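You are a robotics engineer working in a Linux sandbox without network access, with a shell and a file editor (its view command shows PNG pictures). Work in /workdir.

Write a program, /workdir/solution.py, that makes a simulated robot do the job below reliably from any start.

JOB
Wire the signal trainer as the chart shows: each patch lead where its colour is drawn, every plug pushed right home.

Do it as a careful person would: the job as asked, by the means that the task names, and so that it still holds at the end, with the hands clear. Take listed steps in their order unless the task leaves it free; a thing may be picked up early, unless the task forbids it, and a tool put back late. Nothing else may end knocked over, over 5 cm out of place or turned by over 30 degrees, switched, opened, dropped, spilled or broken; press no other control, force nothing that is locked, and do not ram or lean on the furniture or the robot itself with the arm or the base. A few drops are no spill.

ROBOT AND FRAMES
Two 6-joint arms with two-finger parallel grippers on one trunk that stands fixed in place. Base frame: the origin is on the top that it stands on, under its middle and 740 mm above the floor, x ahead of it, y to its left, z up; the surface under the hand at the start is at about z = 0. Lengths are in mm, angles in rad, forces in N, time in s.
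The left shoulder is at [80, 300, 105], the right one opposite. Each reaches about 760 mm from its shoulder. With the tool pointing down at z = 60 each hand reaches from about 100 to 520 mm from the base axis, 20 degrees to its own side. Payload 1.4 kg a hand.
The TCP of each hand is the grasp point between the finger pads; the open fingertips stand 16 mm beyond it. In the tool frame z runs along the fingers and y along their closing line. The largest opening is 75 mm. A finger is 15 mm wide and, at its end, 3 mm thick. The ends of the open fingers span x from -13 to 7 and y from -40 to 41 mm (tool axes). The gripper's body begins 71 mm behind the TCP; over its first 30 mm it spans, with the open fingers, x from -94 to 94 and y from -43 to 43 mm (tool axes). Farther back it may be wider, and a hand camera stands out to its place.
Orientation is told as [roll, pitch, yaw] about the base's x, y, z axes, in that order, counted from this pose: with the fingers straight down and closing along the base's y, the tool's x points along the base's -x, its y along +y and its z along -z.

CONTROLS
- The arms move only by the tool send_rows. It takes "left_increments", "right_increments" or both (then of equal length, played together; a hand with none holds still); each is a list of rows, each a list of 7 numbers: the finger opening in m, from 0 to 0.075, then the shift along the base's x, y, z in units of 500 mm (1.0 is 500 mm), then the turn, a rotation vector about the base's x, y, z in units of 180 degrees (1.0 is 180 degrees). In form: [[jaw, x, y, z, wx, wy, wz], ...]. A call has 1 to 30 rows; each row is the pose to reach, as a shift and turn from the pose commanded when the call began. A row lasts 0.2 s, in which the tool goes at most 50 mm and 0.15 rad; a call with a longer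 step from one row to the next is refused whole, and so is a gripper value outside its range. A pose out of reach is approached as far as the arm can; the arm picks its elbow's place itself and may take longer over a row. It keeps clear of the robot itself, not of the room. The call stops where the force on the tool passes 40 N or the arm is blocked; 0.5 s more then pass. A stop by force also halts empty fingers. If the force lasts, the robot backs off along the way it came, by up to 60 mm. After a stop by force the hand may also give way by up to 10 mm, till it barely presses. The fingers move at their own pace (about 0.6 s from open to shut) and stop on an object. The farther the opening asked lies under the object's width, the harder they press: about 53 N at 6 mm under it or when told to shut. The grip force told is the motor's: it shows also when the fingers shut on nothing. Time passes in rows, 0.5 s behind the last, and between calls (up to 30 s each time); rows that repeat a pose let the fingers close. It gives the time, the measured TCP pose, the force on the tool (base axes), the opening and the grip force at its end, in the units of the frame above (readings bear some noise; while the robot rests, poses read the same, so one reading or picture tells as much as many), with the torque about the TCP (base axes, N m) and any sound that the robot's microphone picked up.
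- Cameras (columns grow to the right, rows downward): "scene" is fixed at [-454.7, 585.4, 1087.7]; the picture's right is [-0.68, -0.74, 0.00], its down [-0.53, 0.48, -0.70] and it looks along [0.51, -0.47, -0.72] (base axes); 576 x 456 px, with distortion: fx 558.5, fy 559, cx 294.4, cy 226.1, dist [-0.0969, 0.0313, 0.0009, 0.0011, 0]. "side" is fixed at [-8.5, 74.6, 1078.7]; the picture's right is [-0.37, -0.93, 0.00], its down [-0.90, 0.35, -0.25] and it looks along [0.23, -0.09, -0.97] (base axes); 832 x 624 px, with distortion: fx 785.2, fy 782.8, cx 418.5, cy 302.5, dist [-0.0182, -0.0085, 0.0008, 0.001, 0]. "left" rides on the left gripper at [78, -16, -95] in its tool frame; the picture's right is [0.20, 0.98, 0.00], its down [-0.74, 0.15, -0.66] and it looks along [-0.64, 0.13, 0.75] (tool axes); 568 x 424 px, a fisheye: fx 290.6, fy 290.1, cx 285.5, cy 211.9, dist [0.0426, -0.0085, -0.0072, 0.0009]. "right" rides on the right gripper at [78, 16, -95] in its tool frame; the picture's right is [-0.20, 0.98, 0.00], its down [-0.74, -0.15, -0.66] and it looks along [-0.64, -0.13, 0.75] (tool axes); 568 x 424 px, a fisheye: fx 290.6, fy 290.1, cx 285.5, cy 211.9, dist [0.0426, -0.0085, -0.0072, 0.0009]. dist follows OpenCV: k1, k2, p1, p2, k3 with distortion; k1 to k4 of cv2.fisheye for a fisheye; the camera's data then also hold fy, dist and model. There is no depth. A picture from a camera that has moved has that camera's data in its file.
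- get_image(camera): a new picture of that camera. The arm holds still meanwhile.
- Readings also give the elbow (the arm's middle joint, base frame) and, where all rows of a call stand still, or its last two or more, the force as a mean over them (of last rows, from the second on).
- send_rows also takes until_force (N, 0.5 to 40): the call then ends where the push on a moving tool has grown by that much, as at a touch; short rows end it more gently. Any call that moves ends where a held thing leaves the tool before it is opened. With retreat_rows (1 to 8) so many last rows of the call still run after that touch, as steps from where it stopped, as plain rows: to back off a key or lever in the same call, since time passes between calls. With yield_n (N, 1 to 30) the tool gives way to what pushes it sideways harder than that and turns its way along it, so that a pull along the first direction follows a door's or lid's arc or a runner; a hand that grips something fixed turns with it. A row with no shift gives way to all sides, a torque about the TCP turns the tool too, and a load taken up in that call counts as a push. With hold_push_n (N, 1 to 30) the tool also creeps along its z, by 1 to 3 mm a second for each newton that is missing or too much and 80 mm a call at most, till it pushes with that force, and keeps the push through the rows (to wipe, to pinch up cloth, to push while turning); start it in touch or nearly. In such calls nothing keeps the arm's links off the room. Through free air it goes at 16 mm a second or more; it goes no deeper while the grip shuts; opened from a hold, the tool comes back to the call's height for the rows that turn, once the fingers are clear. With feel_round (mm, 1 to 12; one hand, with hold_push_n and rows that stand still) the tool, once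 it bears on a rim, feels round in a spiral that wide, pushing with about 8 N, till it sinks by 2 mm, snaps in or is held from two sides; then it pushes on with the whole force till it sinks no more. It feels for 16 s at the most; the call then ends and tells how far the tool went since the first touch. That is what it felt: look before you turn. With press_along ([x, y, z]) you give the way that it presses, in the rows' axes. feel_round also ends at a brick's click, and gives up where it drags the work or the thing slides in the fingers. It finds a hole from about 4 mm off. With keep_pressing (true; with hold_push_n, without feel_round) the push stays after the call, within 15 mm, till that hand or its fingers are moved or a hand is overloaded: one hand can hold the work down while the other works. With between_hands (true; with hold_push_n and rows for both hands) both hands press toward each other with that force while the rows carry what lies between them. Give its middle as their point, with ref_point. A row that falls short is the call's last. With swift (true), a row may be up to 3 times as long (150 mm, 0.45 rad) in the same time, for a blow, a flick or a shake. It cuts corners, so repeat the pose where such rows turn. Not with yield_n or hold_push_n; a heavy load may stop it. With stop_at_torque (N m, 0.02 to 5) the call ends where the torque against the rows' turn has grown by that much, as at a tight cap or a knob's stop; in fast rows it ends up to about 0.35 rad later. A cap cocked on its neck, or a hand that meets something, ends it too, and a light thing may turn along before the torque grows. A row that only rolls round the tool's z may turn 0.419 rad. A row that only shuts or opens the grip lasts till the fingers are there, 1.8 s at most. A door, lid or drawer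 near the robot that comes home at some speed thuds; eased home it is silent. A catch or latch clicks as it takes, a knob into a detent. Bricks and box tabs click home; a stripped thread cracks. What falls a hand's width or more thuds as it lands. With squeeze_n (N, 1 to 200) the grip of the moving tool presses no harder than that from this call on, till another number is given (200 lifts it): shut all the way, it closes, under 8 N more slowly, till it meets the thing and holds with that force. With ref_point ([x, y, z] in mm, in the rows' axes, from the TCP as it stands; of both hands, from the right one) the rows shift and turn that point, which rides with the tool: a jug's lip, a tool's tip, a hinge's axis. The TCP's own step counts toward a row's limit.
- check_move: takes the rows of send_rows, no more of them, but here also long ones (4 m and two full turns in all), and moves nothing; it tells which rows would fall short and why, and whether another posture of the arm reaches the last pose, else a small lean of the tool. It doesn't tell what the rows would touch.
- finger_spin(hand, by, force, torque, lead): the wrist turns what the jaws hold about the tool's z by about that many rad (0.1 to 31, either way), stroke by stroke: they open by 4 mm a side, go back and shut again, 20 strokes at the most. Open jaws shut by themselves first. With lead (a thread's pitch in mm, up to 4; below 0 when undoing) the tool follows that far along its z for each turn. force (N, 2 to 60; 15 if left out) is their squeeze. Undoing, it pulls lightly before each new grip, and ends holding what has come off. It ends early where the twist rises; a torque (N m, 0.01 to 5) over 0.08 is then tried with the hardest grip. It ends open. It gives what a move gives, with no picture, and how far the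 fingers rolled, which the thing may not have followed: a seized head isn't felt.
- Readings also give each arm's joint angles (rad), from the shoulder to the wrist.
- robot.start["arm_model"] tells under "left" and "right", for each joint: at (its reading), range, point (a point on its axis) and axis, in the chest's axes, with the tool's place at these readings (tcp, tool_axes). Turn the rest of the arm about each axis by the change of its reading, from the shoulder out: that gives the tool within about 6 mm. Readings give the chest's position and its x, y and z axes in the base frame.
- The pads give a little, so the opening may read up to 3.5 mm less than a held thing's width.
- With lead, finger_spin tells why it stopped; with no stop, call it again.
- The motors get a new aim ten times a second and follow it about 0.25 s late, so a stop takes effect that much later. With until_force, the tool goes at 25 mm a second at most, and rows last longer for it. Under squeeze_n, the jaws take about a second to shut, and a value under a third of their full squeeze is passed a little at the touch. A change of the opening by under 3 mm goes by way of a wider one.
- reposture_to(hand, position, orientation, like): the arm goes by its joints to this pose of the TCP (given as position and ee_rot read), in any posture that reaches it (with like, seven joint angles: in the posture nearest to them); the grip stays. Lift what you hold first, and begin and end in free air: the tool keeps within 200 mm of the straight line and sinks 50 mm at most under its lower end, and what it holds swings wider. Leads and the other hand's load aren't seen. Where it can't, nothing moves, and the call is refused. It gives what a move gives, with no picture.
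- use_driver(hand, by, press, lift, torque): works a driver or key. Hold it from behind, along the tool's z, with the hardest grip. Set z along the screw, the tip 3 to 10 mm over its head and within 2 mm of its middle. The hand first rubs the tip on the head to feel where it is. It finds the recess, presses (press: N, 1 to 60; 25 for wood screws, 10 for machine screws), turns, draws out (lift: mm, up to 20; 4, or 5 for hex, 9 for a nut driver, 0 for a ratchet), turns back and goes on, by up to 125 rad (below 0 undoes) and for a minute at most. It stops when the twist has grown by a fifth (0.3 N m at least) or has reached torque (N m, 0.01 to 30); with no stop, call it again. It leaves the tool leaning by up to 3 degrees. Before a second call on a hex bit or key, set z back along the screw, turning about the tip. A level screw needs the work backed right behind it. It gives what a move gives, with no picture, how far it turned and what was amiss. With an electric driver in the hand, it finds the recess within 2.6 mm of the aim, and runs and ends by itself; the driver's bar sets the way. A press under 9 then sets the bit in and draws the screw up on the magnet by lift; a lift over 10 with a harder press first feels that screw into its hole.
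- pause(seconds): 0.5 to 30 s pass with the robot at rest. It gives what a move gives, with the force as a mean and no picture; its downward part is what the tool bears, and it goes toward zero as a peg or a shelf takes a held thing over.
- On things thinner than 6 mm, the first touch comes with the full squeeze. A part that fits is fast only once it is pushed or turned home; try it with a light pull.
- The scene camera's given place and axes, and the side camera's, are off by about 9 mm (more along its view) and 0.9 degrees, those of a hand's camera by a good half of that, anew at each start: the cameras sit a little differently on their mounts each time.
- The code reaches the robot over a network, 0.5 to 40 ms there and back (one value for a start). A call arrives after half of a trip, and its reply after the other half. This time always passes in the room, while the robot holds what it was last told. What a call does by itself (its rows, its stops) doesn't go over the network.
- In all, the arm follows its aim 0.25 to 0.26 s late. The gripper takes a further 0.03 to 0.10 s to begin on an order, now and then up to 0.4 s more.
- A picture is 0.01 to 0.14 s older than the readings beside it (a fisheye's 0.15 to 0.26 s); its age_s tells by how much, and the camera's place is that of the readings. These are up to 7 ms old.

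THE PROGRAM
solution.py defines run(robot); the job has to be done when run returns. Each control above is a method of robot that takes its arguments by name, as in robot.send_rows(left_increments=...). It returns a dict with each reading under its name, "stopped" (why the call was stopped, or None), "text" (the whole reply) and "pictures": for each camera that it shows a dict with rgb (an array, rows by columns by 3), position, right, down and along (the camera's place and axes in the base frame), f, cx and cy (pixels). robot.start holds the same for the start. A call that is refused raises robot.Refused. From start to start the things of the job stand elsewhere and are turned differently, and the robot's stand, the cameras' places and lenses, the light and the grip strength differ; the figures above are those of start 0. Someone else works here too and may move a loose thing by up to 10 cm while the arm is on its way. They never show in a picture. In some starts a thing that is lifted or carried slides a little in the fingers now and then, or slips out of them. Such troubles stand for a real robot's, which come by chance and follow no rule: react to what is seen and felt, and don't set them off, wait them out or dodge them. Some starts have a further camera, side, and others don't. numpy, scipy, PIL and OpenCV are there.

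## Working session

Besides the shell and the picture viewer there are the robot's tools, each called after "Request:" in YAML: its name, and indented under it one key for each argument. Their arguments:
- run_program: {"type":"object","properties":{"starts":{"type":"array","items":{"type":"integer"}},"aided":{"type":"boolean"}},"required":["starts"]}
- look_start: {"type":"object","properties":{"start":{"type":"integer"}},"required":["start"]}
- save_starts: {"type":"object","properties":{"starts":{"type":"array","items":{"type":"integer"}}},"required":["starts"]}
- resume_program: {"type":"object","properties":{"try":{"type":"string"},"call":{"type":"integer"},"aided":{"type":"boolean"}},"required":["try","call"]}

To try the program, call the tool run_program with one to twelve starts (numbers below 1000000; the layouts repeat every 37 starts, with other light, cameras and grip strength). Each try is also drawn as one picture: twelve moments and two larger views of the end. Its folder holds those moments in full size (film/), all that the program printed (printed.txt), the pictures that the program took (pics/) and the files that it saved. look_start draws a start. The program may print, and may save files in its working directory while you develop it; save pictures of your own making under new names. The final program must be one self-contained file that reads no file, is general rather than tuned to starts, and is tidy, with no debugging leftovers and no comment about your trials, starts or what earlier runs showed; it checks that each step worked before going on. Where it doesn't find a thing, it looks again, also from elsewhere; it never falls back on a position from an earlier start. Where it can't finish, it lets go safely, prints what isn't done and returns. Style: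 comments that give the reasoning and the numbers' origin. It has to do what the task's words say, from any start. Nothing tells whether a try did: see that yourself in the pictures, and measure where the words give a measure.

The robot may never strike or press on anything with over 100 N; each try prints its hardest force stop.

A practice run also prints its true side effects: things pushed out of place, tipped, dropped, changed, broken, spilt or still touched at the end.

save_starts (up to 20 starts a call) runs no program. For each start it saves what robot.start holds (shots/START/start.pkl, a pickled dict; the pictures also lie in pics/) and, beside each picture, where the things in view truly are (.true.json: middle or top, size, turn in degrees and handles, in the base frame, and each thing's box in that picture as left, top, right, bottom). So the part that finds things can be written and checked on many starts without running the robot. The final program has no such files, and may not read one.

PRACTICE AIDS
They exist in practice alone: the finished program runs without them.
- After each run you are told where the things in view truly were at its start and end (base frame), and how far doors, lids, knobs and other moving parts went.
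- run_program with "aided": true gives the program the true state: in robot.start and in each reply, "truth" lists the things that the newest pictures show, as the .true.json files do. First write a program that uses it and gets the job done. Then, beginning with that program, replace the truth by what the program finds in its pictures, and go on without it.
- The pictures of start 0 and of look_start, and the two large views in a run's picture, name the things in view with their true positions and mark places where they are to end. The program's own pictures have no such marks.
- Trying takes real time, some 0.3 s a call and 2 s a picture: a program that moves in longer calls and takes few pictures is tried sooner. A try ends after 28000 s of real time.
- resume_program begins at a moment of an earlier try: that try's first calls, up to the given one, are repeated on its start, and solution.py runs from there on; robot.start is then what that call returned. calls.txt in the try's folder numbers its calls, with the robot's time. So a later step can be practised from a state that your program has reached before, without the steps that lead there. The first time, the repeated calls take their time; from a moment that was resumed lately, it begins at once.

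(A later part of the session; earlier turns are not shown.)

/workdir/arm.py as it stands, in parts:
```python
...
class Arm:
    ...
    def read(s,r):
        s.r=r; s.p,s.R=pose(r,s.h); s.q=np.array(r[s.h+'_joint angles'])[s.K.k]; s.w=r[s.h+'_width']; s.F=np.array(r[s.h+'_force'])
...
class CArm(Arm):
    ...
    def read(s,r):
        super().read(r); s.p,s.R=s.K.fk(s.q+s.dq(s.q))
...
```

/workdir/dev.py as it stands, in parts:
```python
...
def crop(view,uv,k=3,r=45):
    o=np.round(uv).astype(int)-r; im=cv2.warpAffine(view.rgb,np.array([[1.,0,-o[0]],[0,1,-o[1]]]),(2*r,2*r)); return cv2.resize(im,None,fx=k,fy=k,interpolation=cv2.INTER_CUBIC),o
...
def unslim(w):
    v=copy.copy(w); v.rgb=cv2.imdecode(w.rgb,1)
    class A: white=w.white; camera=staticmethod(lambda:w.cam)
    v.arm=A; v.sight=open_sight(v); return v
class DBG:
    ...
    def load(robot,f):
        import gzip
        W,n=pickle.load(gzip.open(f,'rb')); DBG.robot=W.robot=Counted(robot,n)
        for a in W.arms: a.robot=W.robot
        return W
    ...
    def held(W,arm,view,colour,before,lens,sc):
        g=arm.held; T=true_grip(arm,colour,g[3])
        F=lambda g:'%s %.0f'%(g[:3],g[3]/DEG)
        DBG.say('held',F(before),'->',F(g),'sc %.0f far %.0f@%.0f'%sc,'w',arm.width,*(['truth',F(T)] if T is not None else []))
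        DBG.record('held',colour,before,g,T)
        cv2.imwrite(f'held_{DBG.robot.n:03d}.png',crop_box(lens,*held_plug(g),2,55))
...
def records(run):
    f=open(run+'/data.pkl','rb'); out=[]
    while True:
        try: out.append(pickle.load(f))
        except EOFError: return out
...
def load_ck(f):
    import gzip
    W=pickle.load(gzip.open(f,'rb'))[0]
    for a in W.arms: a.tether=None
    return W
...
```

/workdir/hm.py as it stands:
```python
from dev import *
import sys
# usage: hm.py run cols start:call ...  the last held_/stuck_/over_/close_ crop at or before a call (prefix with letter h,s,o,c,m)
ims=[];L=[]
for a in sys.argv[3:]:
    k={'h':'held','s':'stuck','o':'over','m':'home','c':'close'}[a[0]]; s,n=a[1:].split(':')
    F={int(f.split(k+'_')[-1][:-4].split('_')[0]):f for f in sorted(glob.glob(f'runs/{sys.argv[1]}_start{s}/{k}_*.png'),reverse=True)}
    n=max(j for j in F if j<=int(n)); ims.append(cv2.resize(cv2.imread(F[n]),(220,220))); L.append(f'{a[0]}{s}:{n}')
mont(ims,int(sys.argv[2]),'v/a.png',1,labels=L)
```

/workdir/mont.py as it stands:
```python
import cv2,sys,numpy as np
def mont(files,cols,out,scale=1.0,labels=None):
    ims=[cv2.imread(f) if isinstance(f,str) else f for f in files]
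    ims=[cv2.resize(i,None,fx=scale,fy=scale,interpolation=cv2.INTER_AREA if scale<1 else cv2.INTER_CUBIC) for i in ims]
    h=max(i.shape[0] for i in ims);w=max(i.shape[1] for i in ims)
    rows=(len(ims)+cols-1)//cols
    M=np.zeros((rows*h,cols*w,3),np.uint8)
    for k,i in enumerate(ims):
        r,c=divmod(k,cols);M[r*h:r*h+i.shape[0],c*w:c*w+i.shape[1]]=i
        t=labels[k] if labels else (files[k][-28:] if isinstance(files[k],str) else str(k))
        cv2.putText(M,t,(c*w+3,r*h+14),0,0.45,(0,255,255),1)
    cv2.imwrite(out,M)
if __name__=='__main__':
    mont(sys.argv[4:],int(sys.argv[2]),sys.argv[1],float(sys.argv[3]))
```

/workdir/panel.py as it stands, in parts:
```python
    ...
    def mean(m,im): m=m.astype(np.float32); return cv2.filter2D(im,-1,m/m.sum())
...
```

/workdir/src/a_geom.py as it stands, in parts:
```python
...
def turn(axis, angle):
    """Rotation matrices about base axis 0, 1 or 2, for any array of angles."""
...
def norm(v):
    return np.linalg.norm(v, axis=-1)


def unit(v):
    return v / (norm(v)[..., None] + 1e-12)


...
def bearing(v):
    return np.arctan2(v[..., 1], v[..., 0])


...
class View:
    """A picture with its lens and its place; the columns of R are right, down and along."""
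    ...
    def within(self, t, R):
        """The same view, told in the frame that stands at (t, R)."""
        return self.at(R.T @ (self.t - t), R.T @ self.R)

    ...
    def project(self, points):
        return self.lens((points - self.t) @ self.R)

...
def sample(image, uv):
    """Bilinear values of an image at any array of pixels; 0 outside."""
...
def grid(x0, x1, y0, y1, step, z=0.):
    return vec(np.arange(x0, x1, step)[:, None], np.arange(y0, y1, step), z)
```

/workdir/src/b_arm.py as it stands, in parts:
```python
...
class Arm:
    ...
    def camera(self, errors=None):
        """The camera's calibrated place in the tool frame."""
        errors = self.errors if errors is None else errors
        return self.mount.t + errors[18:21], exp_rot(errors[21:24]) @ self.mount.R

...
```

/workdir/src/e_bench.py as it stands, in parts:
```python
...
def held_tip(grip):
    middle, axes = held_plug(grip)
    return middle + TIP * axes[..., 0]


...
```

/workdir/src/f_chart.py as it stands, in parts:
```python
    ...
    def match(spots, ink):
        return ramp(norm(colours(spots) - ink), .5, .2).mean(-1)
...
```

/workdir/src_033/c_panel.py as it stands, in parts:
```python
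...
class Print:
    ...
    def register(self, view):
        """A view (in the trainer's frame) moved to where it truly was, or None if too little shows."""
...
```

```bash
cd /workdir && cat > t30.py <<'E'
from dev import *
import sys,re
# collect the views taken with the plug still in hand after the snap, with true height
out=[]
for run in sys.argv[1:]:
  for d in sorted(glob.glob(f'runs/{run}_start*'),key=lambda d:int(d.split('start')[1])):
    cks=sorted(glob.glob(d+'/ck_*.pkl'))
    if not cks: continue
    W=load_ck(cks[0]); recs=records(d); s=d.split('start')[1]
    views=[r for r in recs if r[1]=='view']
    for r in recs:
        if r[1]=='held': last=r
        if r[1]!='home': continue
        n,_,colour,g=r
        rv=[x for x in views if x[0]==n][-1]; v=unslim(rv[2])
        loc=W.print.register(v.within(rv[3],turn(2,rv[4])))
        t,M=v.arm.camera(); R=loc.R@M.T; p=loc.t-R@t
        socket=int(norm(SOCKETS+13*UP-(p+R@g[:3])).argmin())
        T=[x for x in v.truth if x['name']==colour+' banana plug']
        hole=SOCKETS[socket]@turn(2,rv[4]).T+rv[3]
        T=min(T,key=lambda x:norm(hole-x['centre'])) if T else None
        if T and norm((hole-T['centre'])[:2])>15: T=None
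        out.append(dict(name=f'{run}:{s}:{n}',colour=colour,socket=socket,view=rv[2],t=loc.t,R=loc.R,tool=(p,R),held=last[4],z=T and T['centre'][2],tilt=T and T['tilt'],seated=rv[6]))
        o=out[-1]; tip=p+R@held_tip(o['held'])
        if T and T['centre'][2]>60.4 or colour=='black': print(o['name'],colour,socket,o['z'],o['tilt'],'tip',tip-SOCKETS[socket]+[0,0,17])
pickle.dump(out,open('homes.pkl','wb'))
E=np.array([(o['tool'][0]+o['tool'][1]@held_tip(o['held'])-SOCKETS[o['socket']]+[0,0,17]) for o in out if o['z'] and o['z']<60.4])
print(len(out),E.mean(0),E.std(0),np.percentile(E[:,2],[0,5,25,50,75,95,100]))
E
python3 t30.py 036
```

```text
036:0:569 black 7 None None tip [-1.4 -1.6  0.9]
036:0:633 black 13 None None tip [ 0.9 -3.  -2.2]
036:3:478 black 7 None None tip [ 0.1 -1.2  0.2]
036:3:532 black 13 None None tip [ 0.4 -0.5  0.1]
036:7:468 black 7 None None tip [0.7 0.  1.1]
036:7:517 black 13 None None tip [-0.4  1.2  2. ]
036:9:520 yellow 3 61.0 1 tip [-0.1 -0.3  2.4]
036:9:780 black 7 None None tip [ 0.3 -0.2  2.4]
036:10:451 red 0 63.0 1 tip [-0.6  0.9  4.8]
036:10:654 black 7 None None tip [ 0.3  1.9 -0.9]
036:10:709 black 13 None None tip [ 0.4 -0.4  0.1]
036:13:289 yellow 3 61.0 1 tip [0.2 0.2 1.8]
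036:13:588 black 7 None None tip [-0.8 -0.4  2.2]
036:13:676 black 13 None None tip [-1.   0.3  2. ]
036:16:467 blue 9 61.0 0 tip [0.4 0.9 2.4]
036:16:603 black 7 None None tip [ 2.5  0.  -0.9]
036:16:691 black 13 None None tip [ 1.7 -2.1 -5.6]
036:19:360 red 0 63.0 1 tip [1.9 1.3 5.6]
036:19:832 black 7 None None tip [0.1 0.4 2.3]
036:21:523 black 7 None None tip [1.7 0.6 1.2]
036:21:576 black 13 None None tip [-1.   0.4  1.8]
105 [0.1 0.  0.8] [0.7 0.8 1.1] [-3.8 -0.8  0.1  0.9  1.4  2.6  3. ]
```

```bash
cd /workdir && cat t19.py | head -30; python3 t19.py 036 3 5 9 10 13 16 19 2>&1 | cut -c1-220 | grep -v '^ *[a-z]* *[0-9]* *[0-9]*:60[^ ]*$' | head -70
```

```text
from dev import *
import sys
# when do seated plugs change height?
for s in sys.argv[2:]:
    R=[r for r in records(f'runs/{sys.argv[1]}_start{s}') if r[1]=='view']
    H={}
    for r in R:
        v=r[2]; t0,yaw=r[3],r[4]
        for t in v.truth or []:
            if 'banana' not in t['name']: continue
            c=(np.array(t['centre'])-t0)@turn(2,yaw)
            d=norm(SOCKETS[:,:2]-c[:2])
            if d.min()<12 and 57<c[2]<70 and t['tilt']>160 or d.min()<12 and 57<c[2]<70 and t['tilt']<20:
                k=(t['name'].split()[0],int(d.argmin())); h=H.setdefault(k,[])
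                if not h or abs(h[-1][1]-c[2])>.4: h.append((r[0],c[2]))
    print(s,'; '.join('%s%d '%k+' '.join('%d:%g'%x for x in h) for k,h in H.items()))
3 green11 60:60; green2 101:62 160:66 174:64 199:60; yellow8 236:60; yellow3 272:60; red0 310:60; red10 348:60; blue9 388:60; blue6 428:63 441:60; white12 570:60; white5 611:61 625:62
5 green11 93:60; green2 140:64 151:60; yellow8 189:60; yellow3 280:60
9 green11 65:60; green2 118:60; yellow8 156:60; yellow3 194:62 232:61 246:62 506:61; red0 567:60; red10 609:60; blue9 656:60; blue6 720:60
10 green11 91:60; green2 272:64 284:60; yellow8 328:60; yellow3 397:60; red0 451:63; red10 503:60; blue9 551:65 563:60; blue6 614:60; white12 746:64 756:60
13 green11 63:60; green2 115:66 128:60; yellow8 169:60; yellow3 236:63 250:62 275:63 289:61 293:62 811:63; red10 323:60; red0 376:60; blue9 421:60; blue6 461:60; black13 700:60; white12 717:60; white5 902:60
16 green11 96:60; green2 140:60; yellow8 187:60 416:61; yellow3 234:60; red0 280:60; red10 383:60; blue9 467:61 526:62; blue6 552:60
19 
```

```bash
cd /workdir && cat > t31.py <<'E'
from dev import *
import sys,re
# every view taken above a socket with a plug in hand
out=[]
for run in sys.argv[1:]:
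  for d in sorted(glob.glob(f'runs/{run}_start*'),key=lambda d:int(d.split('start')[1])):
    cks=sorted(glob.glob(d+'/ck_*.pkl'))
    W=load_ck(cks[0]); recs=records(d); s=d.split('start')[1]
    views={r[0]:r for r in recs if r[1]=='view'}; held={r[0]:r for r in recs if r[1]=='held'}
    for l in open(d+'/log.txt'):
        m=re.match(r'\[(\d+)\] sight (\d+)',l)
        if not m: continue
        n,k=map(int,m.groups()); rv=views[n]; v=unslim(rv[2]); loc=W.print.register(v.within(rv[3],turn(2,rv[4])))
        out.append(dict(run=run,start=int(s),call=n,socket=k,view=rv[2],t=loc.t,R=loc.R,colour=held[n][2],held=held[n][4],seated=rv[6]))
pickle.dump(out,open('hovers.pkl','wb')); print(len(out))
E
python3 t31.py 036; cat > t32.py <<'E'
from dev import *
import sys
H=pickle.load(open('hovers.pkl','rb'))
last={}
for h in H: last[(h['start'],h['socket'])]=h
ims=[];L=[]
for (s,k),h in last.items():
    v=unslim(h['view']).at(h['t'],h['R']); a=bearing(h['t']-SOCKETS[k])
    P=SOCKETS[k]+grid(-22,22,-22,22,.4)@turn(2,a).T
    ims.append(np.clip(sample(v.rgb,v.project(P))/v.arm.white,0,255).astype(np.uint8)[...,::-1].copy()); L.append(f'{s}:{k}')
mont(ims,13,'v/a.png',1,labels=L)
E
python3 t32.py
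```

```text
241
```

View /workdir/v/a.png

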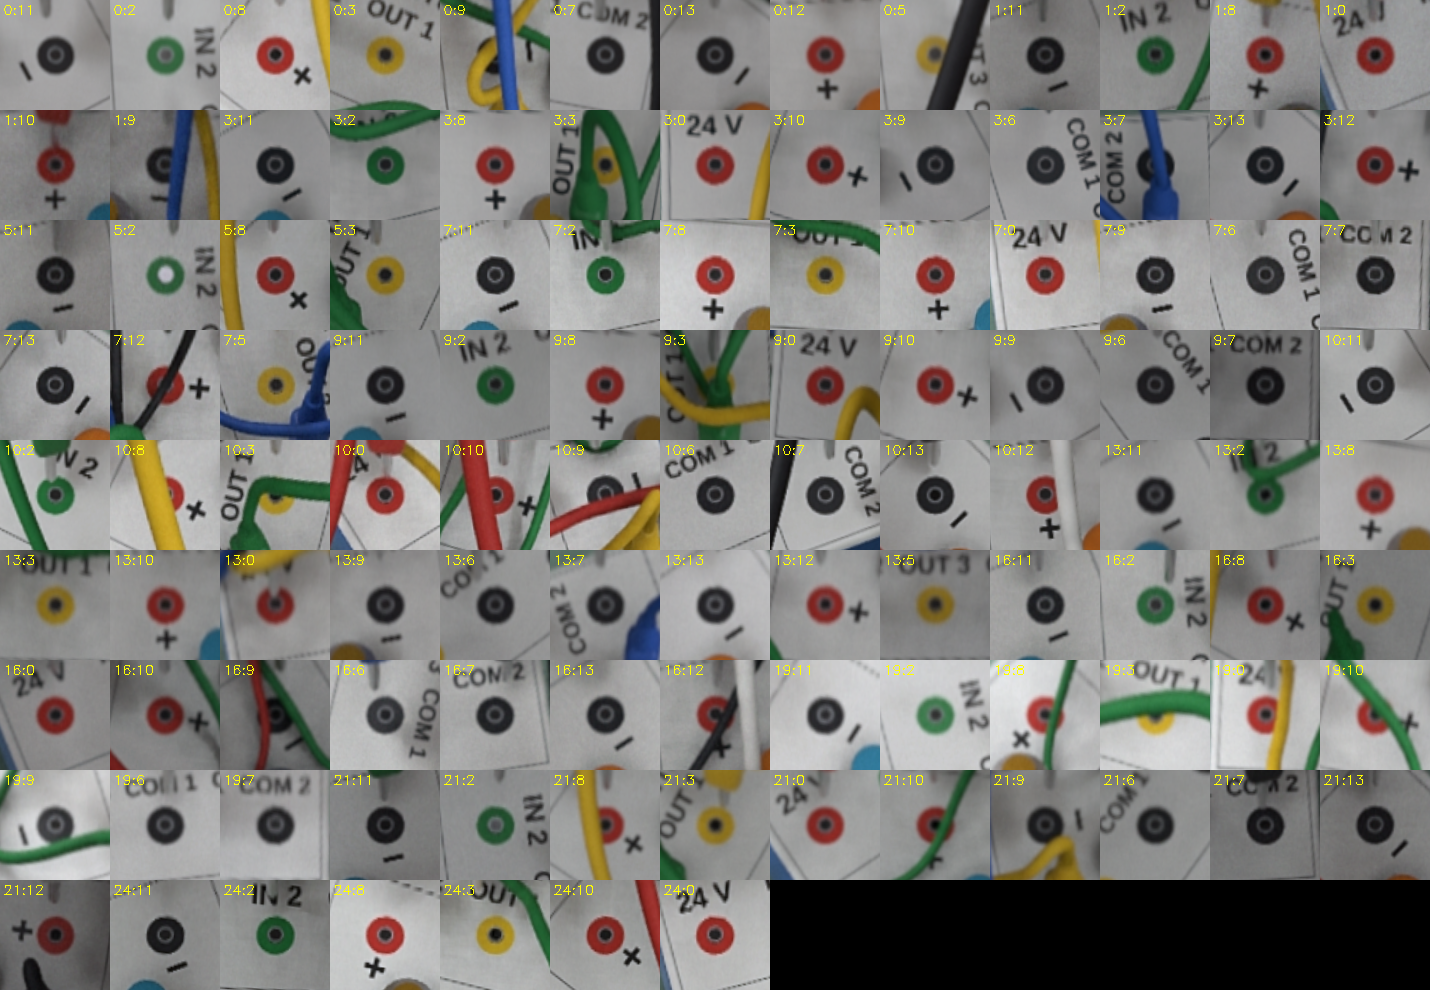

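```bash
cd /workdir && cat > pz.py <<'E'
from dev import *
import sys
# usage: pz.py run cols start:call[,call..]:socket ...  zoom about a socket
run,cols=sys.argv[1],int(sys.argv[2]); ims=[];L=[];C={}
for a in sys.argv[3:]:
    s,ns,k=a.split(':')
    if s not in C: C[s]={r[0]:r for r in records(f'runs/{run}_start{s}') if r[1]=='view'}
    for n in map(int,ns.split(',')):
        n=max(j for j in C[s] if j<=n); r=C[s][n]; v=unslim(r[2]).within(r[3],turn(2,r[4]))
        ims.append(crop(v,v.project(SOCKETS[int(k)]+14*UP),1.5,90)[0][...,::-1].copy() if 0 else cv2.resize(crop(v,v.project(SOCKETS[int(k)]+14*UP),2,85)[0][...,::-1].copy(),(280,280))); L.append(f'{s}:{n}')
mont(ims,cols,'v/a.png',1,labels=L)
E
python3 pz.py 036 5 13:224,236,250,274,289:3 10:440,451:0 19:350,360:0 16:467:9 9:185,194,232,246,520:3
```

```text
(no output)
```

View /workdir/v/a.png

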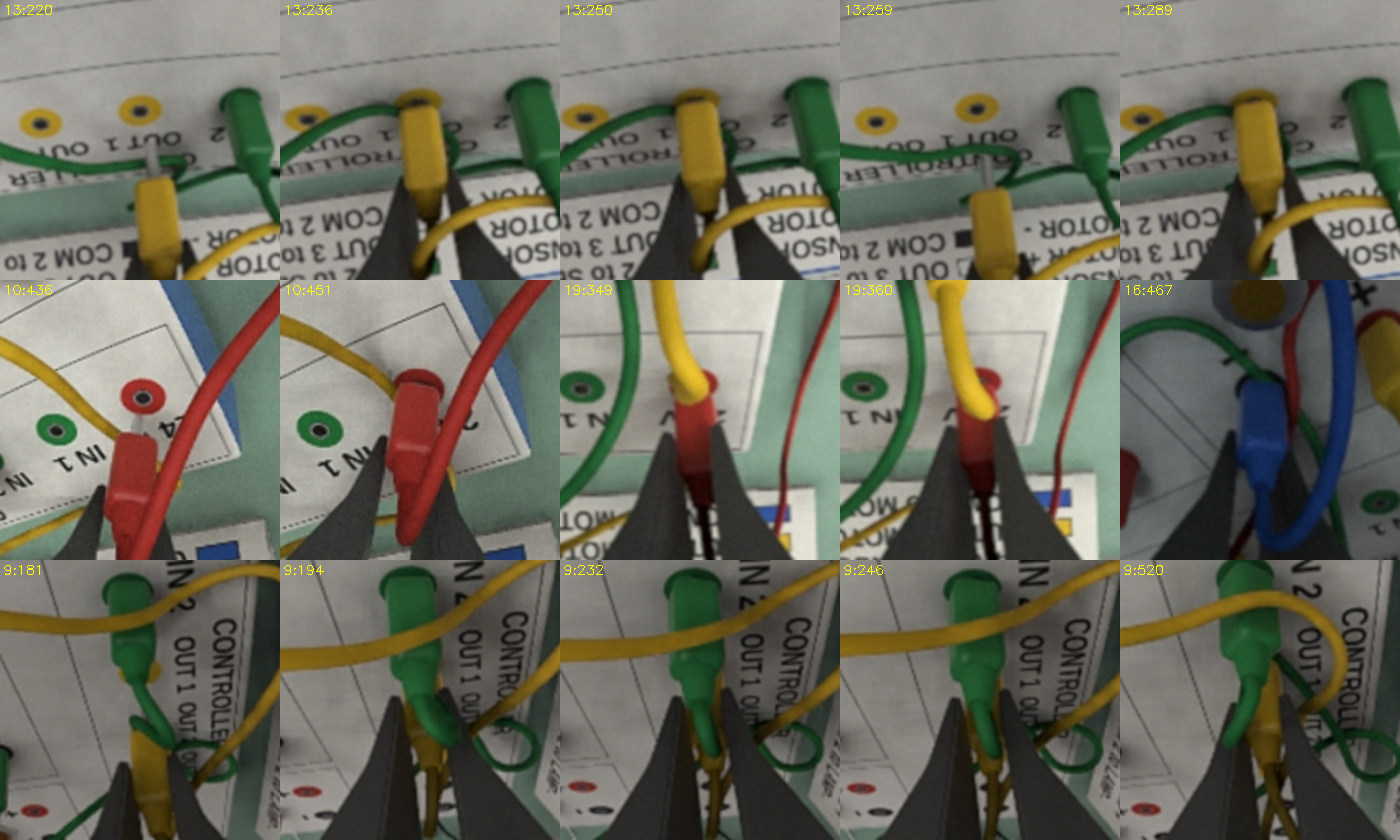

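```bash
cd /workdir && cat > t33.py <<'E'
from dev import *
H=pickle.load(open('homes.pkl','rb'))
ims=[];L=[]
pick=[h for h in H if h['name'].split(':')[1] in('7','21')][:16]+[h for h in H if h['z'] and h['z']>60.4]
for h in pick[:21]:
    v=unslim(h['view']).at(h['t'],h['R']); im,o=crop(v,v.project(SOCKETS[h['socket']]+16*UP),2,50)
    ims.append(np.clip(im[...,::-1]*(150/np.percentile(im,80)),0,255).astype(np.uint8)); L.append('%s %s %s'%(h['name'][4:],h['socket'],h['z']))
mont(ims,7,'v/a.png',1,labels=L)
E
python3 t33.py
```

```text
(no output)
```

View /workdir/v/a.png

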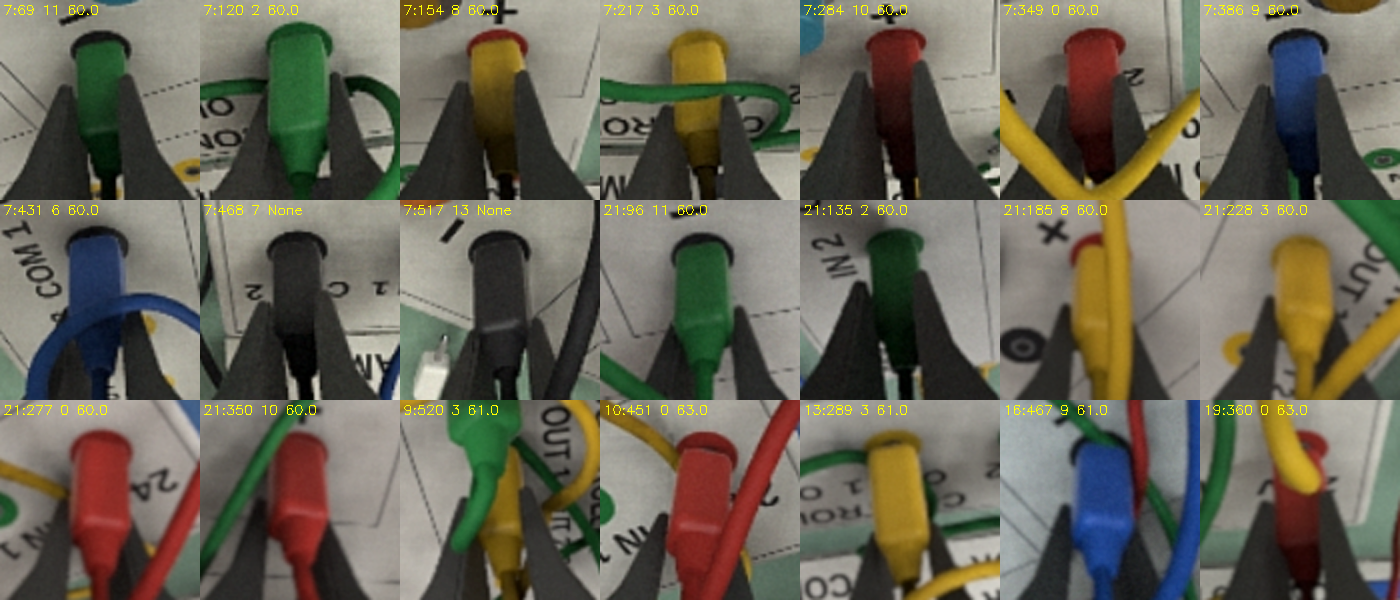

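```bash
cd /workdir && cat > t34.py <<'E'
from dev import *
H=pickle.load(open('homes.pkl','rb'))
H.sort(key=lambda h:(h['socket'],h['z'] or 0))
ims=[]
for h in H:
    v=unslim(h['view']).at(h['t'],h['R']); y=unit(h['tool'][1][:,1]*[1,1,0]); x=np.cross(y,UP); x*=np.sign(x@(v.t-SOCKETS[h['socket']]))
    P=SOCKETS[h['socket']]+6*x+np.arange(-3,3.1,.25)[:,None]*y+np.arange(31,-7,-.2)[:,None,None]*UP
    im=sample(v.rgb.astype(np.float32),v.project(P))/v.arm.white; im=np.clip(im*140/np.percentile(im.max(-1),60),0,255).astype(np.uint8)[...,::-1].copy()
    im[155,:4]=255; im[25,:4]=255
    im=np.vstack([im,np.zeros((14,25,3),np.uint8)]); cv2.putText(im,'%s'%(int(h['z']) if h['z'] else '?'),(2,201),0,.38,(0,255,255) if h['z'] and h['z']>60.4 else (160,160,160))
    ims.append(np.pad(im,((0,0),(0,1),(0,0))))
ims+=[ims[0]*0]*(-len(ims)%53)
cv2.imwrite('v/a.png',np.vstack([np.hstack(ims[i:i+53]) for i in range(0,len(ims),53)]))
E
python3 t34.py
```

```text
(no output)
```

View /workdir/v/a.png

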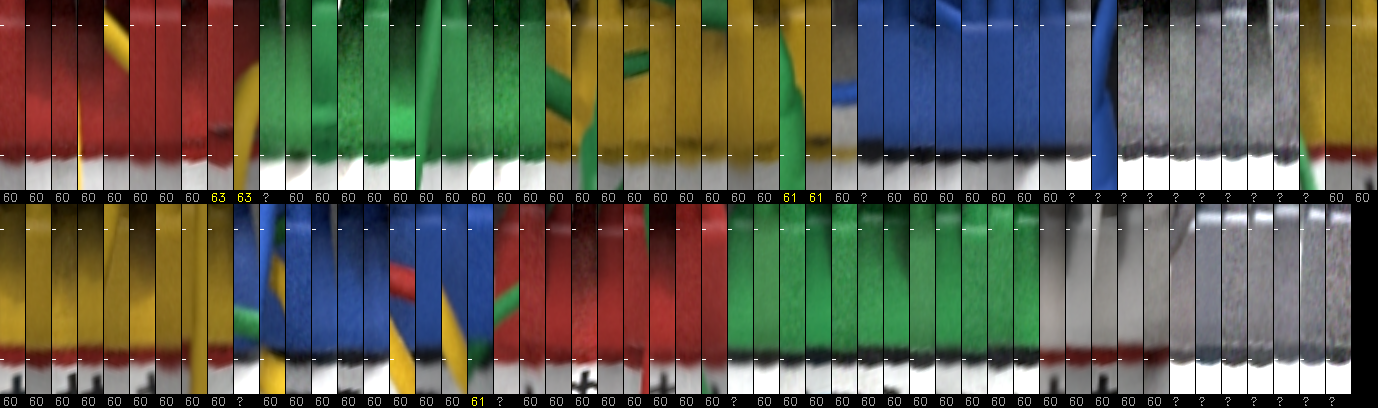

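```bash
cd /workdir && cat seg.sh; python3 sm.py 036 0 1 5 24 21 | cut -c1-1500
```

```text
#!/bin/bash
# usage: seg.sh run from to [exclude]
awk -F'[][]' -v a=$2 -v b=$3 '/^\[/{if($2+0>=a&&$2+0<=b)print}' /workdir/runs/$1/log.txt | grep -Ev "CHECKP|${4:-zzzz}" | tr -s ' ' | sed 's/\[ /[/g; s/\. / /g; s/\.\]/]/g' | cut -c1-140
0: gre11R@52✓ gre2R@99✓ yel8L@137✓ yel3L@182✓ red10L@232 !turned red10L@264 !slip red10L@292 red10L@296 !slip red10L@327 !slip blu9L@353✓ blu6L@396 !nogo blu6L@434 !taut blu6R@471 !down blu6L@485 !nogo bla7R@514✓ bla13R@575 bla13R@581✓ whi12R@637✓ MV@693 !missed MV@709 whi5R@722 sw sw sw sw sw !nogo CAP 8
1: gre11R@52✓ gre2R@111 sw sw !nogo gre2R@252 !grip gre2R@271 !slip gre2R@304 !turned yel8L@336✓ MV@389 yel3L@405 !heldup yel3R@440 !slip yel3R@471 !down yel3R@487 yel3R@495 !heldup red0L@520✓ red10L@567✓ blu9L@605 !turned blu9L@646✓ MV@705 !missed MV@721 !missed MV@737 !missed MV@753 !missed CAP 5
5: gre11R@55✓ gre2R@99✓ yel8L@156✓ yel3L@193 sw✓ red0L@301 !noturn red0L@351 red0L@355 sw sw sw !nogo red0L@545 FORCE@550 !taut red0L@575 FORCE@578 !down blu9L@585 sw !slip blu9L@660 blu9L@666 !down blu9L@709 blu9L@723 !noturn CAP 4
21: gre11R@54✓ gre2R@102✓ yel8L@140✓ yel3L@189✓ red0L@232✓ red10L@281✓ blu9L@354✓ blu6L@393✓ bla7R@466✓ bla13R@534✓ !nostay !nostay whi12R@656✓ CAP 11
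24: gre11R@29✓ gre2R@84✓ yel8R@151✓ yel3R@194 !slip yel3R@227 sw sw !nogo yel3R@366✓ red10R@416 sw sw !nogo red10R@556 FORCE@562 sw sw sw sw sw sw !nogo red0R@781✓ CAP 5
{'turned': 3, 'slip': 7, 'nogo': 8, 'taut': 2, 'down': 4, 'missed': 5, 'grip': 1, 'heldup': 2, 'noturn': 2, 'nostay': 2}
```

```bash
cd /workdir && ./seg.sh 036_start0 228 352 "travel|plans|pivot [0-7]" | cut -c1-130
```

```text
[228] HOME grip [10.9 0.6 17 ] 23 side -2 tip err [-1 0.4 -0.6]
[232] plugs red q0.87! [-221 125 6] -100 q0.84! [-181 117 5] -100 q0.37 [-176 130 6] 59
[232] == PLAN red 10 left cost 0.0 0.66 slant -55.01 at [-180.7 117.3 5.1] open 28.0 roll 0.0
[234] over it [-1.2 -2.8 -1.8] q 0.70 of 0.84
[235] down [-1 1.3 2.1] [0.2 0.2 3.6]
[236] down [-0.5 0.7 1 ] [3 5.8 16.8]
[239] gripped [-2.9 0.5 0.8] 15.3 3.3
[241] gripped [-2.7 0.5 0.7] 12.0 4.6
[243] taken [-3.1 -0 16.8] -55 truth [-0.1 1.6 14.6] -54
[249] pivot 8 2.05 short -0.96 0.57 12.0 4.5
[250] pivoted at [-112 153.6 89.6] wound, spare [38 275]
[251] held [8.7 0 20.4] 21 -> [6.7 0.6 18.9] 19 sc 71 far 71@19 w 11.7 truth [8.4 -0.8 15.6] 16
[253] hover [0.9 0.9 -3.9] side 106.87 wound, spare [2.8 275 ]
[254] held [6.7 0.6 18.9] 19 -> [11.6 0.3 10.3] 105 sc 29 far 46@105 w 10.8 truth [9.8 2.3 15.2] 22
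[254] SETBACK the plug turned in the fingers
[256] outside
[258] strain [0 41 26 77 0 12] q [-82.4 -28.3 243.6 66.7 207.5 77.5] F [1.2 7.9 21 ]
[260] outside
[264] plugs red q0.86! [-230 113 5] -103 q0.79! [-181 134 6] -17 q0.38 [-215 170 8] 75 d-5 r-13
[264] == PLAN red 10 left cost 0.73 1.88 slant -55.18 at [-180.6 134.1 6.1] open 28.0 roll 0.0
[266] over it [3.5 -0.5 -4.9] q 0.64 of 0.79
[267] down [-1.2 -0.6 6.3] [-2 -0.3 2.4]
[268] down [-0.8 -0.9 0.6] [-6.4 1 15.9]
[271] gripped [-0.9 -3.2 0.7] 16.2 7.1
[273] gripped [-0.8 -3.1 0.7] 16.2 6.6
[275] gripped [-0.8 -3.2 0.7] 16.2 6.9
[277] gripped [0.2 -5.8 1.4] 16.2 6.9
[279] taken [-3.1 -0 15.6] -55 truth [-1.1 -0.2 12 ] -55
[280] strain [2 0 24 11 3 0] q [-78.7 19.6 188.1 121.5 168.2 -83 ] F [-1 -0.3 3.5]
[282] STOP stopped in row 7 (left hand): the held thing left the tool; the commanded pose i
[283] pivoted at [-139.5 126 88.5] wound, spare [-13 275]
[283] SETBACK the plug slipped from the fingers
[285] outside
[290] plugs red q0.85! [-231 109 5] -114 q0.74 [-172 124 6] -26
[292] plugs red q0.84! [-173 125 6] -28 q0.60! [-230 111 7] -114 d-1 r9 q0.47 [-207 160 7] 64 d1 r13
[292] == PLAN red 10 left cost 0.06 1.58 slant -50.16 at [-173.2 124.9 6.3] open 28.0 roll 0.0
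[294] over it [4.6 -3.8 -4 ] q 0.38 of 0.84
[296] plugs red q0.84! [-230 110 6] -114 q0.83! [-173 124 7] -29 q0.37 [-177 223 6] 73
[296] == PLAN red 10 left cost 0.11 1.46 slant -55.27 at [-172.7 124.1 6.7] open 28.0 roll 0.0
[298] over it [1.7 -2.1 -1.8] q 0.47 of 0.83
[299] down [0.4 0 6.5] [-2.2 -1 3.2]
[300] down [-0 -0.5 0.5] [-6.2 2.6 16.9]
[303] gripped [-1 -3.4 0.5] 16.2 5.7
[305] gripped [-1.3 -3.6 0.5] 16.2 5.8
[307] gripped [-1.3 -3.3 0.5] 16.2 5.8
[309] gripped [-1.8 -3.5 0.5] 16.2 5.9
[311] taken [-3.1 -0 14.9] -55 truth [-0.9 0.3 9.3] -54
[312] strain [0 0 30 0 0 11] q [-68.9 22.6 186.4 121.5 182.6 -105.3] F [0.1 -0.9 4.8]
[316] STOP stopped in row 5 (left hand): the held thing left the tool; the commanded pose i
[317] pivoted at [-137.6 122.9 87.9] wound, spare [-37.3 275 ]
[317] SETBACK the plug slipped from the fingers
[319] outside
[325] plugs red q0.80! [-232 108 6] -115 q0.83 [-191 116 8] -40 d-1 r-35 q0.56 [-222 123 8] 51 d12 r-3 q0.42 [-215 142 8] -92 d-10
[326] strain [10 0 0 3 0 23] q [-105.5 -4.8 195.8 112.9 153.8 -32.5] F [-3.7 3.9 -2.7]
[327] plugs red q0.85! [-231 107 6] -115 q0.82! [-190 115 7] -42 q0.39 [-173 212 6] 53 q0.38 [-158 239 7] 59 d-1 r-17
[327] == PLAN red 10 left cost 0.88 2.6 slant -55.23 at [-189.6 114.8 6.8] open 28.0 roll 0.0
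[329] over it [2.2 -2.2 -3 ] q 0.62 of 0.82
[330] down [-3 0.3 5.2] [-2.7 -0.7 3.2]
[331] down [-1.1 0.4 0.7] [-6.3 3.4 16.4]
[334] gripped [-2.8 -2.8 0.7] 16.2 6.4
[336] gripped [-2.8 -2.8 0.7] 16.2 6.2
[338] gripped [-2.7 -2.9 0.7] 16.2 7.0
[340] gripped [-0.9 -6.6 2.3] 16.2 5.9
[342] taken [-3.1 -0 14.8] -55 truth [0.2 -1.2 11.3] -55
[345] STOP stopped in row 7 (left hand): the held thing left the tool; the commanded pose i
[346] pivoted at [-139 126 87.8] wound, spare [-26.1 275 ]
[346] SETBACK the plug slipped from the fingers
[348] outside
```

```bash
cd /workdir && cat > t35.py <<'E'
import sys,glob,re,collections
# outcome of each take by the width at the grip
rows=[]
for run in sys.argv[1:]:
  for d in sorted(glob.glob(f'runs/{run}_start*'),key=lambda d:int(d.split('start')[1])):
    cur=None
    for l in open(d+'/log.txt'):
        m=re.match(r'\[(\d+)\] *(.*)',l)
        if not m: continue
        n,t=m.groups(); w=t.split()
        if t.startswith('== PLAN'): cur=dict(name=run+':'+d.split('start')[1]+':'+n,w=[],sl=float(w[w.index('slant')+1]),op=float(w[w.index('open')+1]),piv=0,cost=float(w[6]))
        if not cur: continue
        if w[0]=='gripped': cur['w'].append(float(w[-2]))
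        if w[0]=='pivoted': cur['piv']+=1
        if w[0]=='hover': cur['out']='ok'; rows.append(cur); cur=None
        elif w[0]=='SETBACK': cur['out']=' '.join(w[2:6]); rows.append(cur); cur=None
for r in rows:
    if r['out']!='ok' or r['w'][-1]>12.6 or r['piv']>1: print(r['name'],'slant %.0f open %.0f cost %.1f'%(r['sl'],r['op'],r['cost']),r['w'],r['piv'],r['out'])
print(len(rows),sum(r['out']=='ok' for r in rows))
E
python3 t35.py 036
```

```text
036:0:264 slant -55 open 28 cost 0.7 [16.2, 16.2, 16.2, 16.2] 1 plug slipped from the
036:0:296 slant -55 open 28 cost 0.1 [16.2, 16.2, 16.2, 16.2] 1 plug slipped from the
036:0:327 slant -55 open 28 cost 0.9 [16.2, 16.2, 16.2, 16.2] 1 plug slipped from the
036:0:396 slant -50 open 28 cost 0.9 [11.7] 1 plug did not go
036:0:471 slant -51 open 28 cost 5.6 [] 0 fingers came down on
036:0:485 slant -70 open 28 cost 1.6 [11.7] 1 plug did not go
036:1:252 slant 70 open 28 cost 1.4 [6.8] 0 plug was not gripped
036:1:271 slant 60 open 28 cost 0.8 [14.5, 14.5, 14.5, 14.5] 1 plug slipped from the
036:1:336 slant -55 open 28 cost 0.0 [11.8] 2 ok
036:1:405 slant 90 open 28 cost 2.5 [11.8] 1 left arm was held
036:1:440 slant -58 open 28 cost 1.3 [16.3, 16.3, 16.2, 16.2] 1 plug slipped from the
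036:1:471 slant 60 open 28 cost 6.9 [] 0 fingers came down on
036:1:495 slant -50 open 28 cost 5.3 [15.1, 15.1, 15.1, 15.1] 0 right arm was held
036:3:482 slant -50 open 28 cost 0.0 [] 0 fingers came down on
036:5:301 slant -54 open 28 cost 0.0 [11.1, 11.0, 11.7] 3 plug did not turn
036:5:355 slant -55 open 28 cost 0.2 [11.9] 2 ok
036:5:575 slant -55 open 28 cost 0.1 [] 0 fingers came down on
036:5:585 slant -55 open 28 cost 0.0 [11.7] 2 ok
036:5:666 slant -55 open 28 cost 0.7 [] 0 fingers came down on
036:5:723 slant -65 open 28 cost 0.9 [15.1, 15.1, 15.0, 15.0] 3 plug did not turn
036:7:390 slant -65 open 28 cost 1.7 [15.0, 15.0, 15.0, 15.0] 1 ok
036:9:660 slant -55 open 28 cost 0.3 [] 0 fingers came down on
036:10:336 slant -50 open 28 cost 0.3 [11.8] 2 ok
036:10:508 slant -50 open 28 cost 0.0 [11.4] 2 ok
036:13:67 slant -70 open 28 cost 1.5 [11.7] 2 ok
036:13:488 slant 66 open 28 cost 7.3 [14.8, 14.8, 14.6, 14.6] 0 plug was not gripped
036:16:322 slant 60 open 28 cost 1.3 [3.1] 0 plug was not gripped
036:16:387 slant -50 open 28 cost 0.0 [] 0 fingers came down on
036:16:397 slant -55 open 28 cost 0.8 [] 0 fingers came down on
036:16:474 slant -55 open 28 cost 0.9 [11.7] 1 plug did not go
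036:19:82 slant 65 open 28 cost 2.7 [10.9, 13.0, 12.8, 12.8, 12.8] 1 ok
036:19:195 slant -51 open 28 cost 0.0 [15.4, 15.4, 15.4, 15.4] 1 plug slipped from the
036:19:857 slant -70 open 28 cost 1.9 [0.0] 0 plug was not gripped
036:24:194 slant -55 open 28 cost 4.7 [15.8, 15.8, 15.8, 15.8] 1 plug slipped from the
155 129
```

```bash
cd /workdir && for a in "3 482 487" "5 575 580" "5 666 671" "9 660 665" "16 387 402" "16 322 332" "19 857 867" "1 252 262" "13 488 503"; do set -- $a; echo "-- $1"; ./seg.sh 036_start$1 $2 $3 "travel|plans|plugs|outside" | cut -c1-120; done; python3 hm.py 036 6 o3:486 o5:579 o5:670 o9:664 o16:391 o16:401 o16:326 o19:861 o1:256 o13:492 o24:198 o19:199
```

```text
-- 3
[482] == PLAN black 13 right cost 0.0 3.3 slant -50.09 at [78.7 -210.2 6.5] open 28.0 roll 0.0
[485] over it [1.7 -0.1 1.1] q 0.52 of 0.79
[486] down [0.8 -1.5 18.5] [0.5 -1 3.1]
[486] SETBACK the fingers came down on something
-- 5
[575] == PLAN red 0 left cost 0.14 3.16 slant -55.03 at [-169.2 224.1 5.2] open 28.0 roll 0.0
[576] strain [27 24 55 32 27 9] q [-52.3 -12.3 221.1 113.4 212.9 185.9] F [4.2 4.1 22.2]
[577] over it [-2.2 5.2 -1.7] q 0.74 of 0.84
[578] STOP stopped in row 8 (left hand): the force on the tool passed its limit at 41 N (th
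[578] down [25.8 -18.3 49.1] [-1 3 4.4]
[578] SETBACK the fingers came down on something
-- 5
[666] == PLAN blue 9 left cost 0.74 2.7 slant -54.98 at [56.6 243.2 5.5] open 28.0 roll 0.0
[668] over it [-0.7 -0.9 -1.4] q 0.35 of 0.81
[669] down [4.5 1.3 15.4] [-0.2 -0.6 4.8]
[670] down [10.8 -2.3 8.1] [1.7 3.2 15.9]
[670] SETBACK the fingers came down on something
-- 9
[660] == PLAN blue 6 right cost 0.33 11.94 slant -55.35 at [62.2 213.6 6.6] open 28.0 roll 0.0
[662] over it [2.3 -0.5 -0.6] q 0.73 of 0.81
[663] down [-1.9 1.9 17.5] [0.3 -0.4 3 ]
[663] SETBACK the fingers came down on something
-- 16
[387] == PLAN blue 9 left cost 0.0 0.75 slant -49.98 at [-14.5 216.9 6.7] open 28.0 roll 0.0
[388] strain [16 0 26 72 69 9] q [-14 30.3 180.4 104 240.1 150.1] F [0 -8.5 5.7]
[389] over it [1 1.4 -0.8] q 0.74 of 0.81
[390] down [-11.9 -25.1 27.8] [-6 -9.6 12 ]
[390] SETBACK the fingers came down on something
[396] strain [11 9 80 0 68 22] q [-39.9 44.5 141.5 128.7 184.5 133.7] F [-17 -5.5 -1.3]
[397] == PLAN blue 9 left cost 0.81 3.35 slant -54.98 at [-11.6 219.4 6.7] open 28.0 roll -9.95
[398] strain [46 0 96 89 1 76] q [-19.9 46.2 149.5 129.5 222 140 ] F [-9.1 -15.9 7.7]
[399] over it [0.4 3.2 -0.2] q 0.73 of 0.81
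[400] down [-7.1 -21.2 25.7] [-9 -16.5 14.7]
[400] SETBACK the fingers came down on something
-- 16
[322] == PLAN red 10 left cost 1.32 4.0 slant 60.16 at [-185.9 219.9 8.9] open 28.0 roll 0.0
[324] over it [-9.7 -8.3 9.9] q 0.76 of 0.82
[325] down [-1.1 -0.3 7.9] [1.4 1.4 2.7]
[326] down [-0.6 -0.1 2.7] [1.6 3.5 12.9]
[329] gripped [-2.6 0.3 2.9] 3.1 6.2
[330] SETBACK the plug was not gripped by its body
-- 19
[857] == PLAN black 13 right cost 1.89 4.62 slant -69.84 at [29 -187.3 5 ] open 28.0 roll -9.95
[858] strain [0 26 0 9 0 20] q [-66.5 34 174 87 195 78.6] F [5.1 -4.1 -0.2]
[859] over it [0.8 -0.3 1.7] q 0.01 of 0.84
[860] down [1.8 0.2 10 ] [1.1 -0.2 2.3]
[861] down [1.4 -0.7 2.2] [1.5 1.1 6.1]
[864] gripped [-3.4 -4 5.9] 0.0 44.5
[865] SETBACK the plug was not gripped by its body
-- 1
[252] == PLAN green 2 right cost 1.42 4.52 slant 70.05 at [-213.7 -22.9 6.7] open 28.0 roll 0.0
[254] over it [-0.9 -7.5 2.7] q 0.63 of 0.77
[255] down [-0.8 -3 6.9] [1.1 0.8 2.7]
[256] down [-1.4 -2 4.3] [1.1 2.3 11.2]
[259] gripped [4.2 -3.7 4.4] 6.8 4.5
[260] SETBACK the plug was not gripped by its body
-- 13
[488] == PLAN black 7 right cost 7.28 8.88 slant 66.05 at [121.6 -221.2 6.2] open 28.0 roll 19.6
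[489] strain [5 2 37 25 45 0] q [-85.3 103.5 67.9 119.8 112.8 128.2] F [-7.9 11.5 -1.7]
[492] over it [-3.1 -0.6 0.8] q 0.64 of 0.76
[493] down [2.9 4.9 12.7] [2.9 -3.8 2.8]
[494] down [3.8 3.1 -0.1] [1.1 -2.4 4.3]
[497] gripped [5.1 4.2 1.4] 14.8 4.0
[499] gripped [4.9 4 1.6] 14.8 3.2
[501] gripped [4.9 3.9 1.8] 14.6 3.4
[503] gripped [5 3.6 2 ] 14.6 2.5
```

View /workdir/v/a.png

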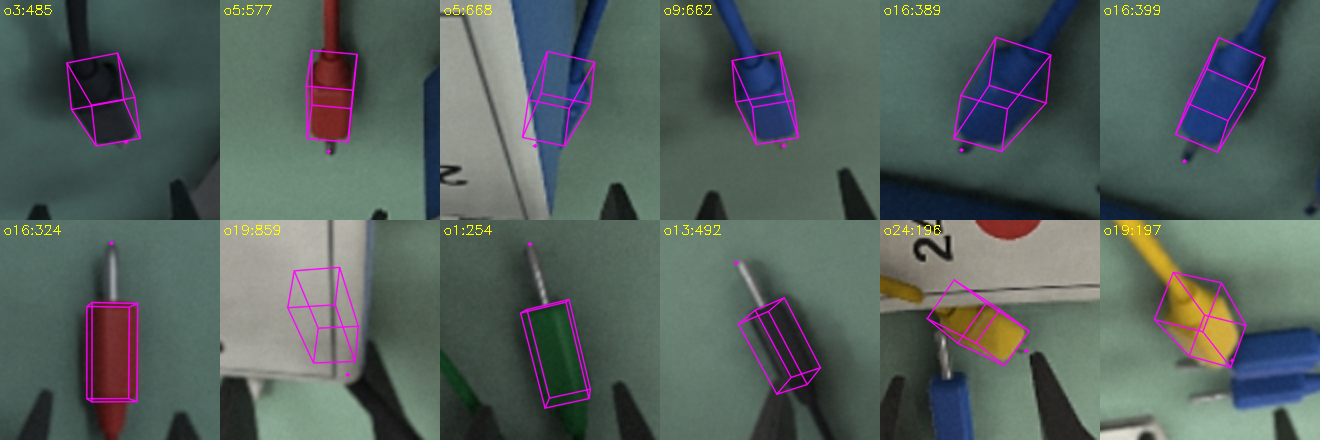

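```bash
cd /workdir && ls runs/036_start16/pics | tail -n +1 | grep -E "side|scene" | tr '\n' ' '; ls runs/036_start5/pics | grep -E "side|scene" | tr '\n' ' '; grep -n outside runs/036_start16/log.txt runs/036_start5/log.txt | tr '\n' ' '
```

```text
000_scene.json 000_scene.png 000_side.json 000_side.png 053_side.json 053_side.png 054_scene.json 054_scene.png 277_side.json 277_side.png 278_scene.json 278_scene.png 348_side.json 348_side.png 349_scene.json 349_scene.png 352_side.json 352_side.png 353_scene.json 353_scene.png 372_side.json 372_side.png 373_scene.json 373_scene.png 434_side.json 434_side.png 435_scene.json 435_scene.png 444_side.json 444_side.png 445_scene.json 445_scene.png 541_side.json 541_side.png 542_scene.json 542_scene.png 682_side.json 682_side.png 683_scene.json 683_scene.png 879_side.json 879_side.png 880_scene.json 880_scene.png 000_scene.json 000_scene.png 000_side.json 000_side.png 050_side.json 050_side.png 051_scene.json 051_scene.png 057_side.json 057_side.png 058_scene.json 058_scene.png 146_side.json 146_side.png 147_scene.json 147_scene.png 387_side.json 387_side.png 388_scene.json 388_scene.png 582_side.json 582_side.png 583_scene.json 583_scene.png 620_side.json 620_side.png 621_scene.json 621_scene.png 631_side.json 631_side.png 632_scene.json 632_scene.png 708_side.json 708_side.png 709_scene.json 709_scene.png 725_side.json 725_side.png 726_scene.json 726_scene.png 824_side.json 824_side.png 825_scene.json 825_scene.png runs/036_start16/log.txt:43:[41] outside runs/036_start16/log.txt:228:[241] outside runs/036_start16/log.txt:284:[308] outside runs/036_start16/log.txt:287:[312] outside runs/036_start16/log.txt:309:[332] outside runs/036_start16/log.txt:364:[392] outside runs/036_start16/log.txt:377:[402] outside runs/036_start16/log.txt:473:[495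] outside runs/036_start16/log.txt:589:[632] outside runs/036_start16/log.txt:735:[824] outside runs/036_start5/log.txt:42:[39] outside runs/036_start5/log.txt:48:[45] outside runs/036_start5/log.txt:123:[122] outside runs/036_start5/log.txt:314:[345] outside runs/036_start5/log.txt:457:[532] outside runs/036_start5/log.txt:503:[569] outside runs/036_start5/log.txt:519:[580] outside runs/036_start5/log.txt:580:[655] outside runs/036_start5/log.txt:602:[672] outside runs/036_start5/log.txt:703:[768] outside 
```

```bash
cd /workdir && cat > po.py <<'E'
from dev import *
import sys,re
# usage: po.py run cols start:call ...  the outside pictures (side, scene) taken next after a call, about the hand
ims=[];L=[]
for a in sys.argv[3:]:
    s,n=a.split(':'); d=f'runs/{sys.argv[1]}_start{s}'
    calls=[int(m.group(1)) for m in re.finditer(r'\[(\d+)\] outside',open(d+'/log.txt').read())]
    k=[i for i,c in enumerate(calls) if c>=int(n)][0]
    r=[r for r in records(d) if r[1]=='view' and r[0]<=calls[k]][-1]
    for cam in('side','scene'):
        F=sorted(glob.glob(f'{d}/pics/*_{cam}.png'),key=lambda f:int(f.split('/')[-1].split('_')[0]))[1:]
        if not F: continue
        j=json.load(open(F[k][:-3]+'json')); j['rgb']=cv2.imread(F[k]); v=View(j); R=150 if cam=='side' else 100
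        ims.append(cv2.resize(crop(v,v.project(r[2].t*[1,1,.6]),1,R)[0],(350,350),interpolation=cv2.INTER_CUBIC)); L.append(f'{s}:{calls[k]}')
mont(ims,int(sys.argv[2]),'v/a.png',1,labels=L)
E
python3 po.py 036 4 16:390 16:400 5:578 5:670
```

```text
(no output)
```

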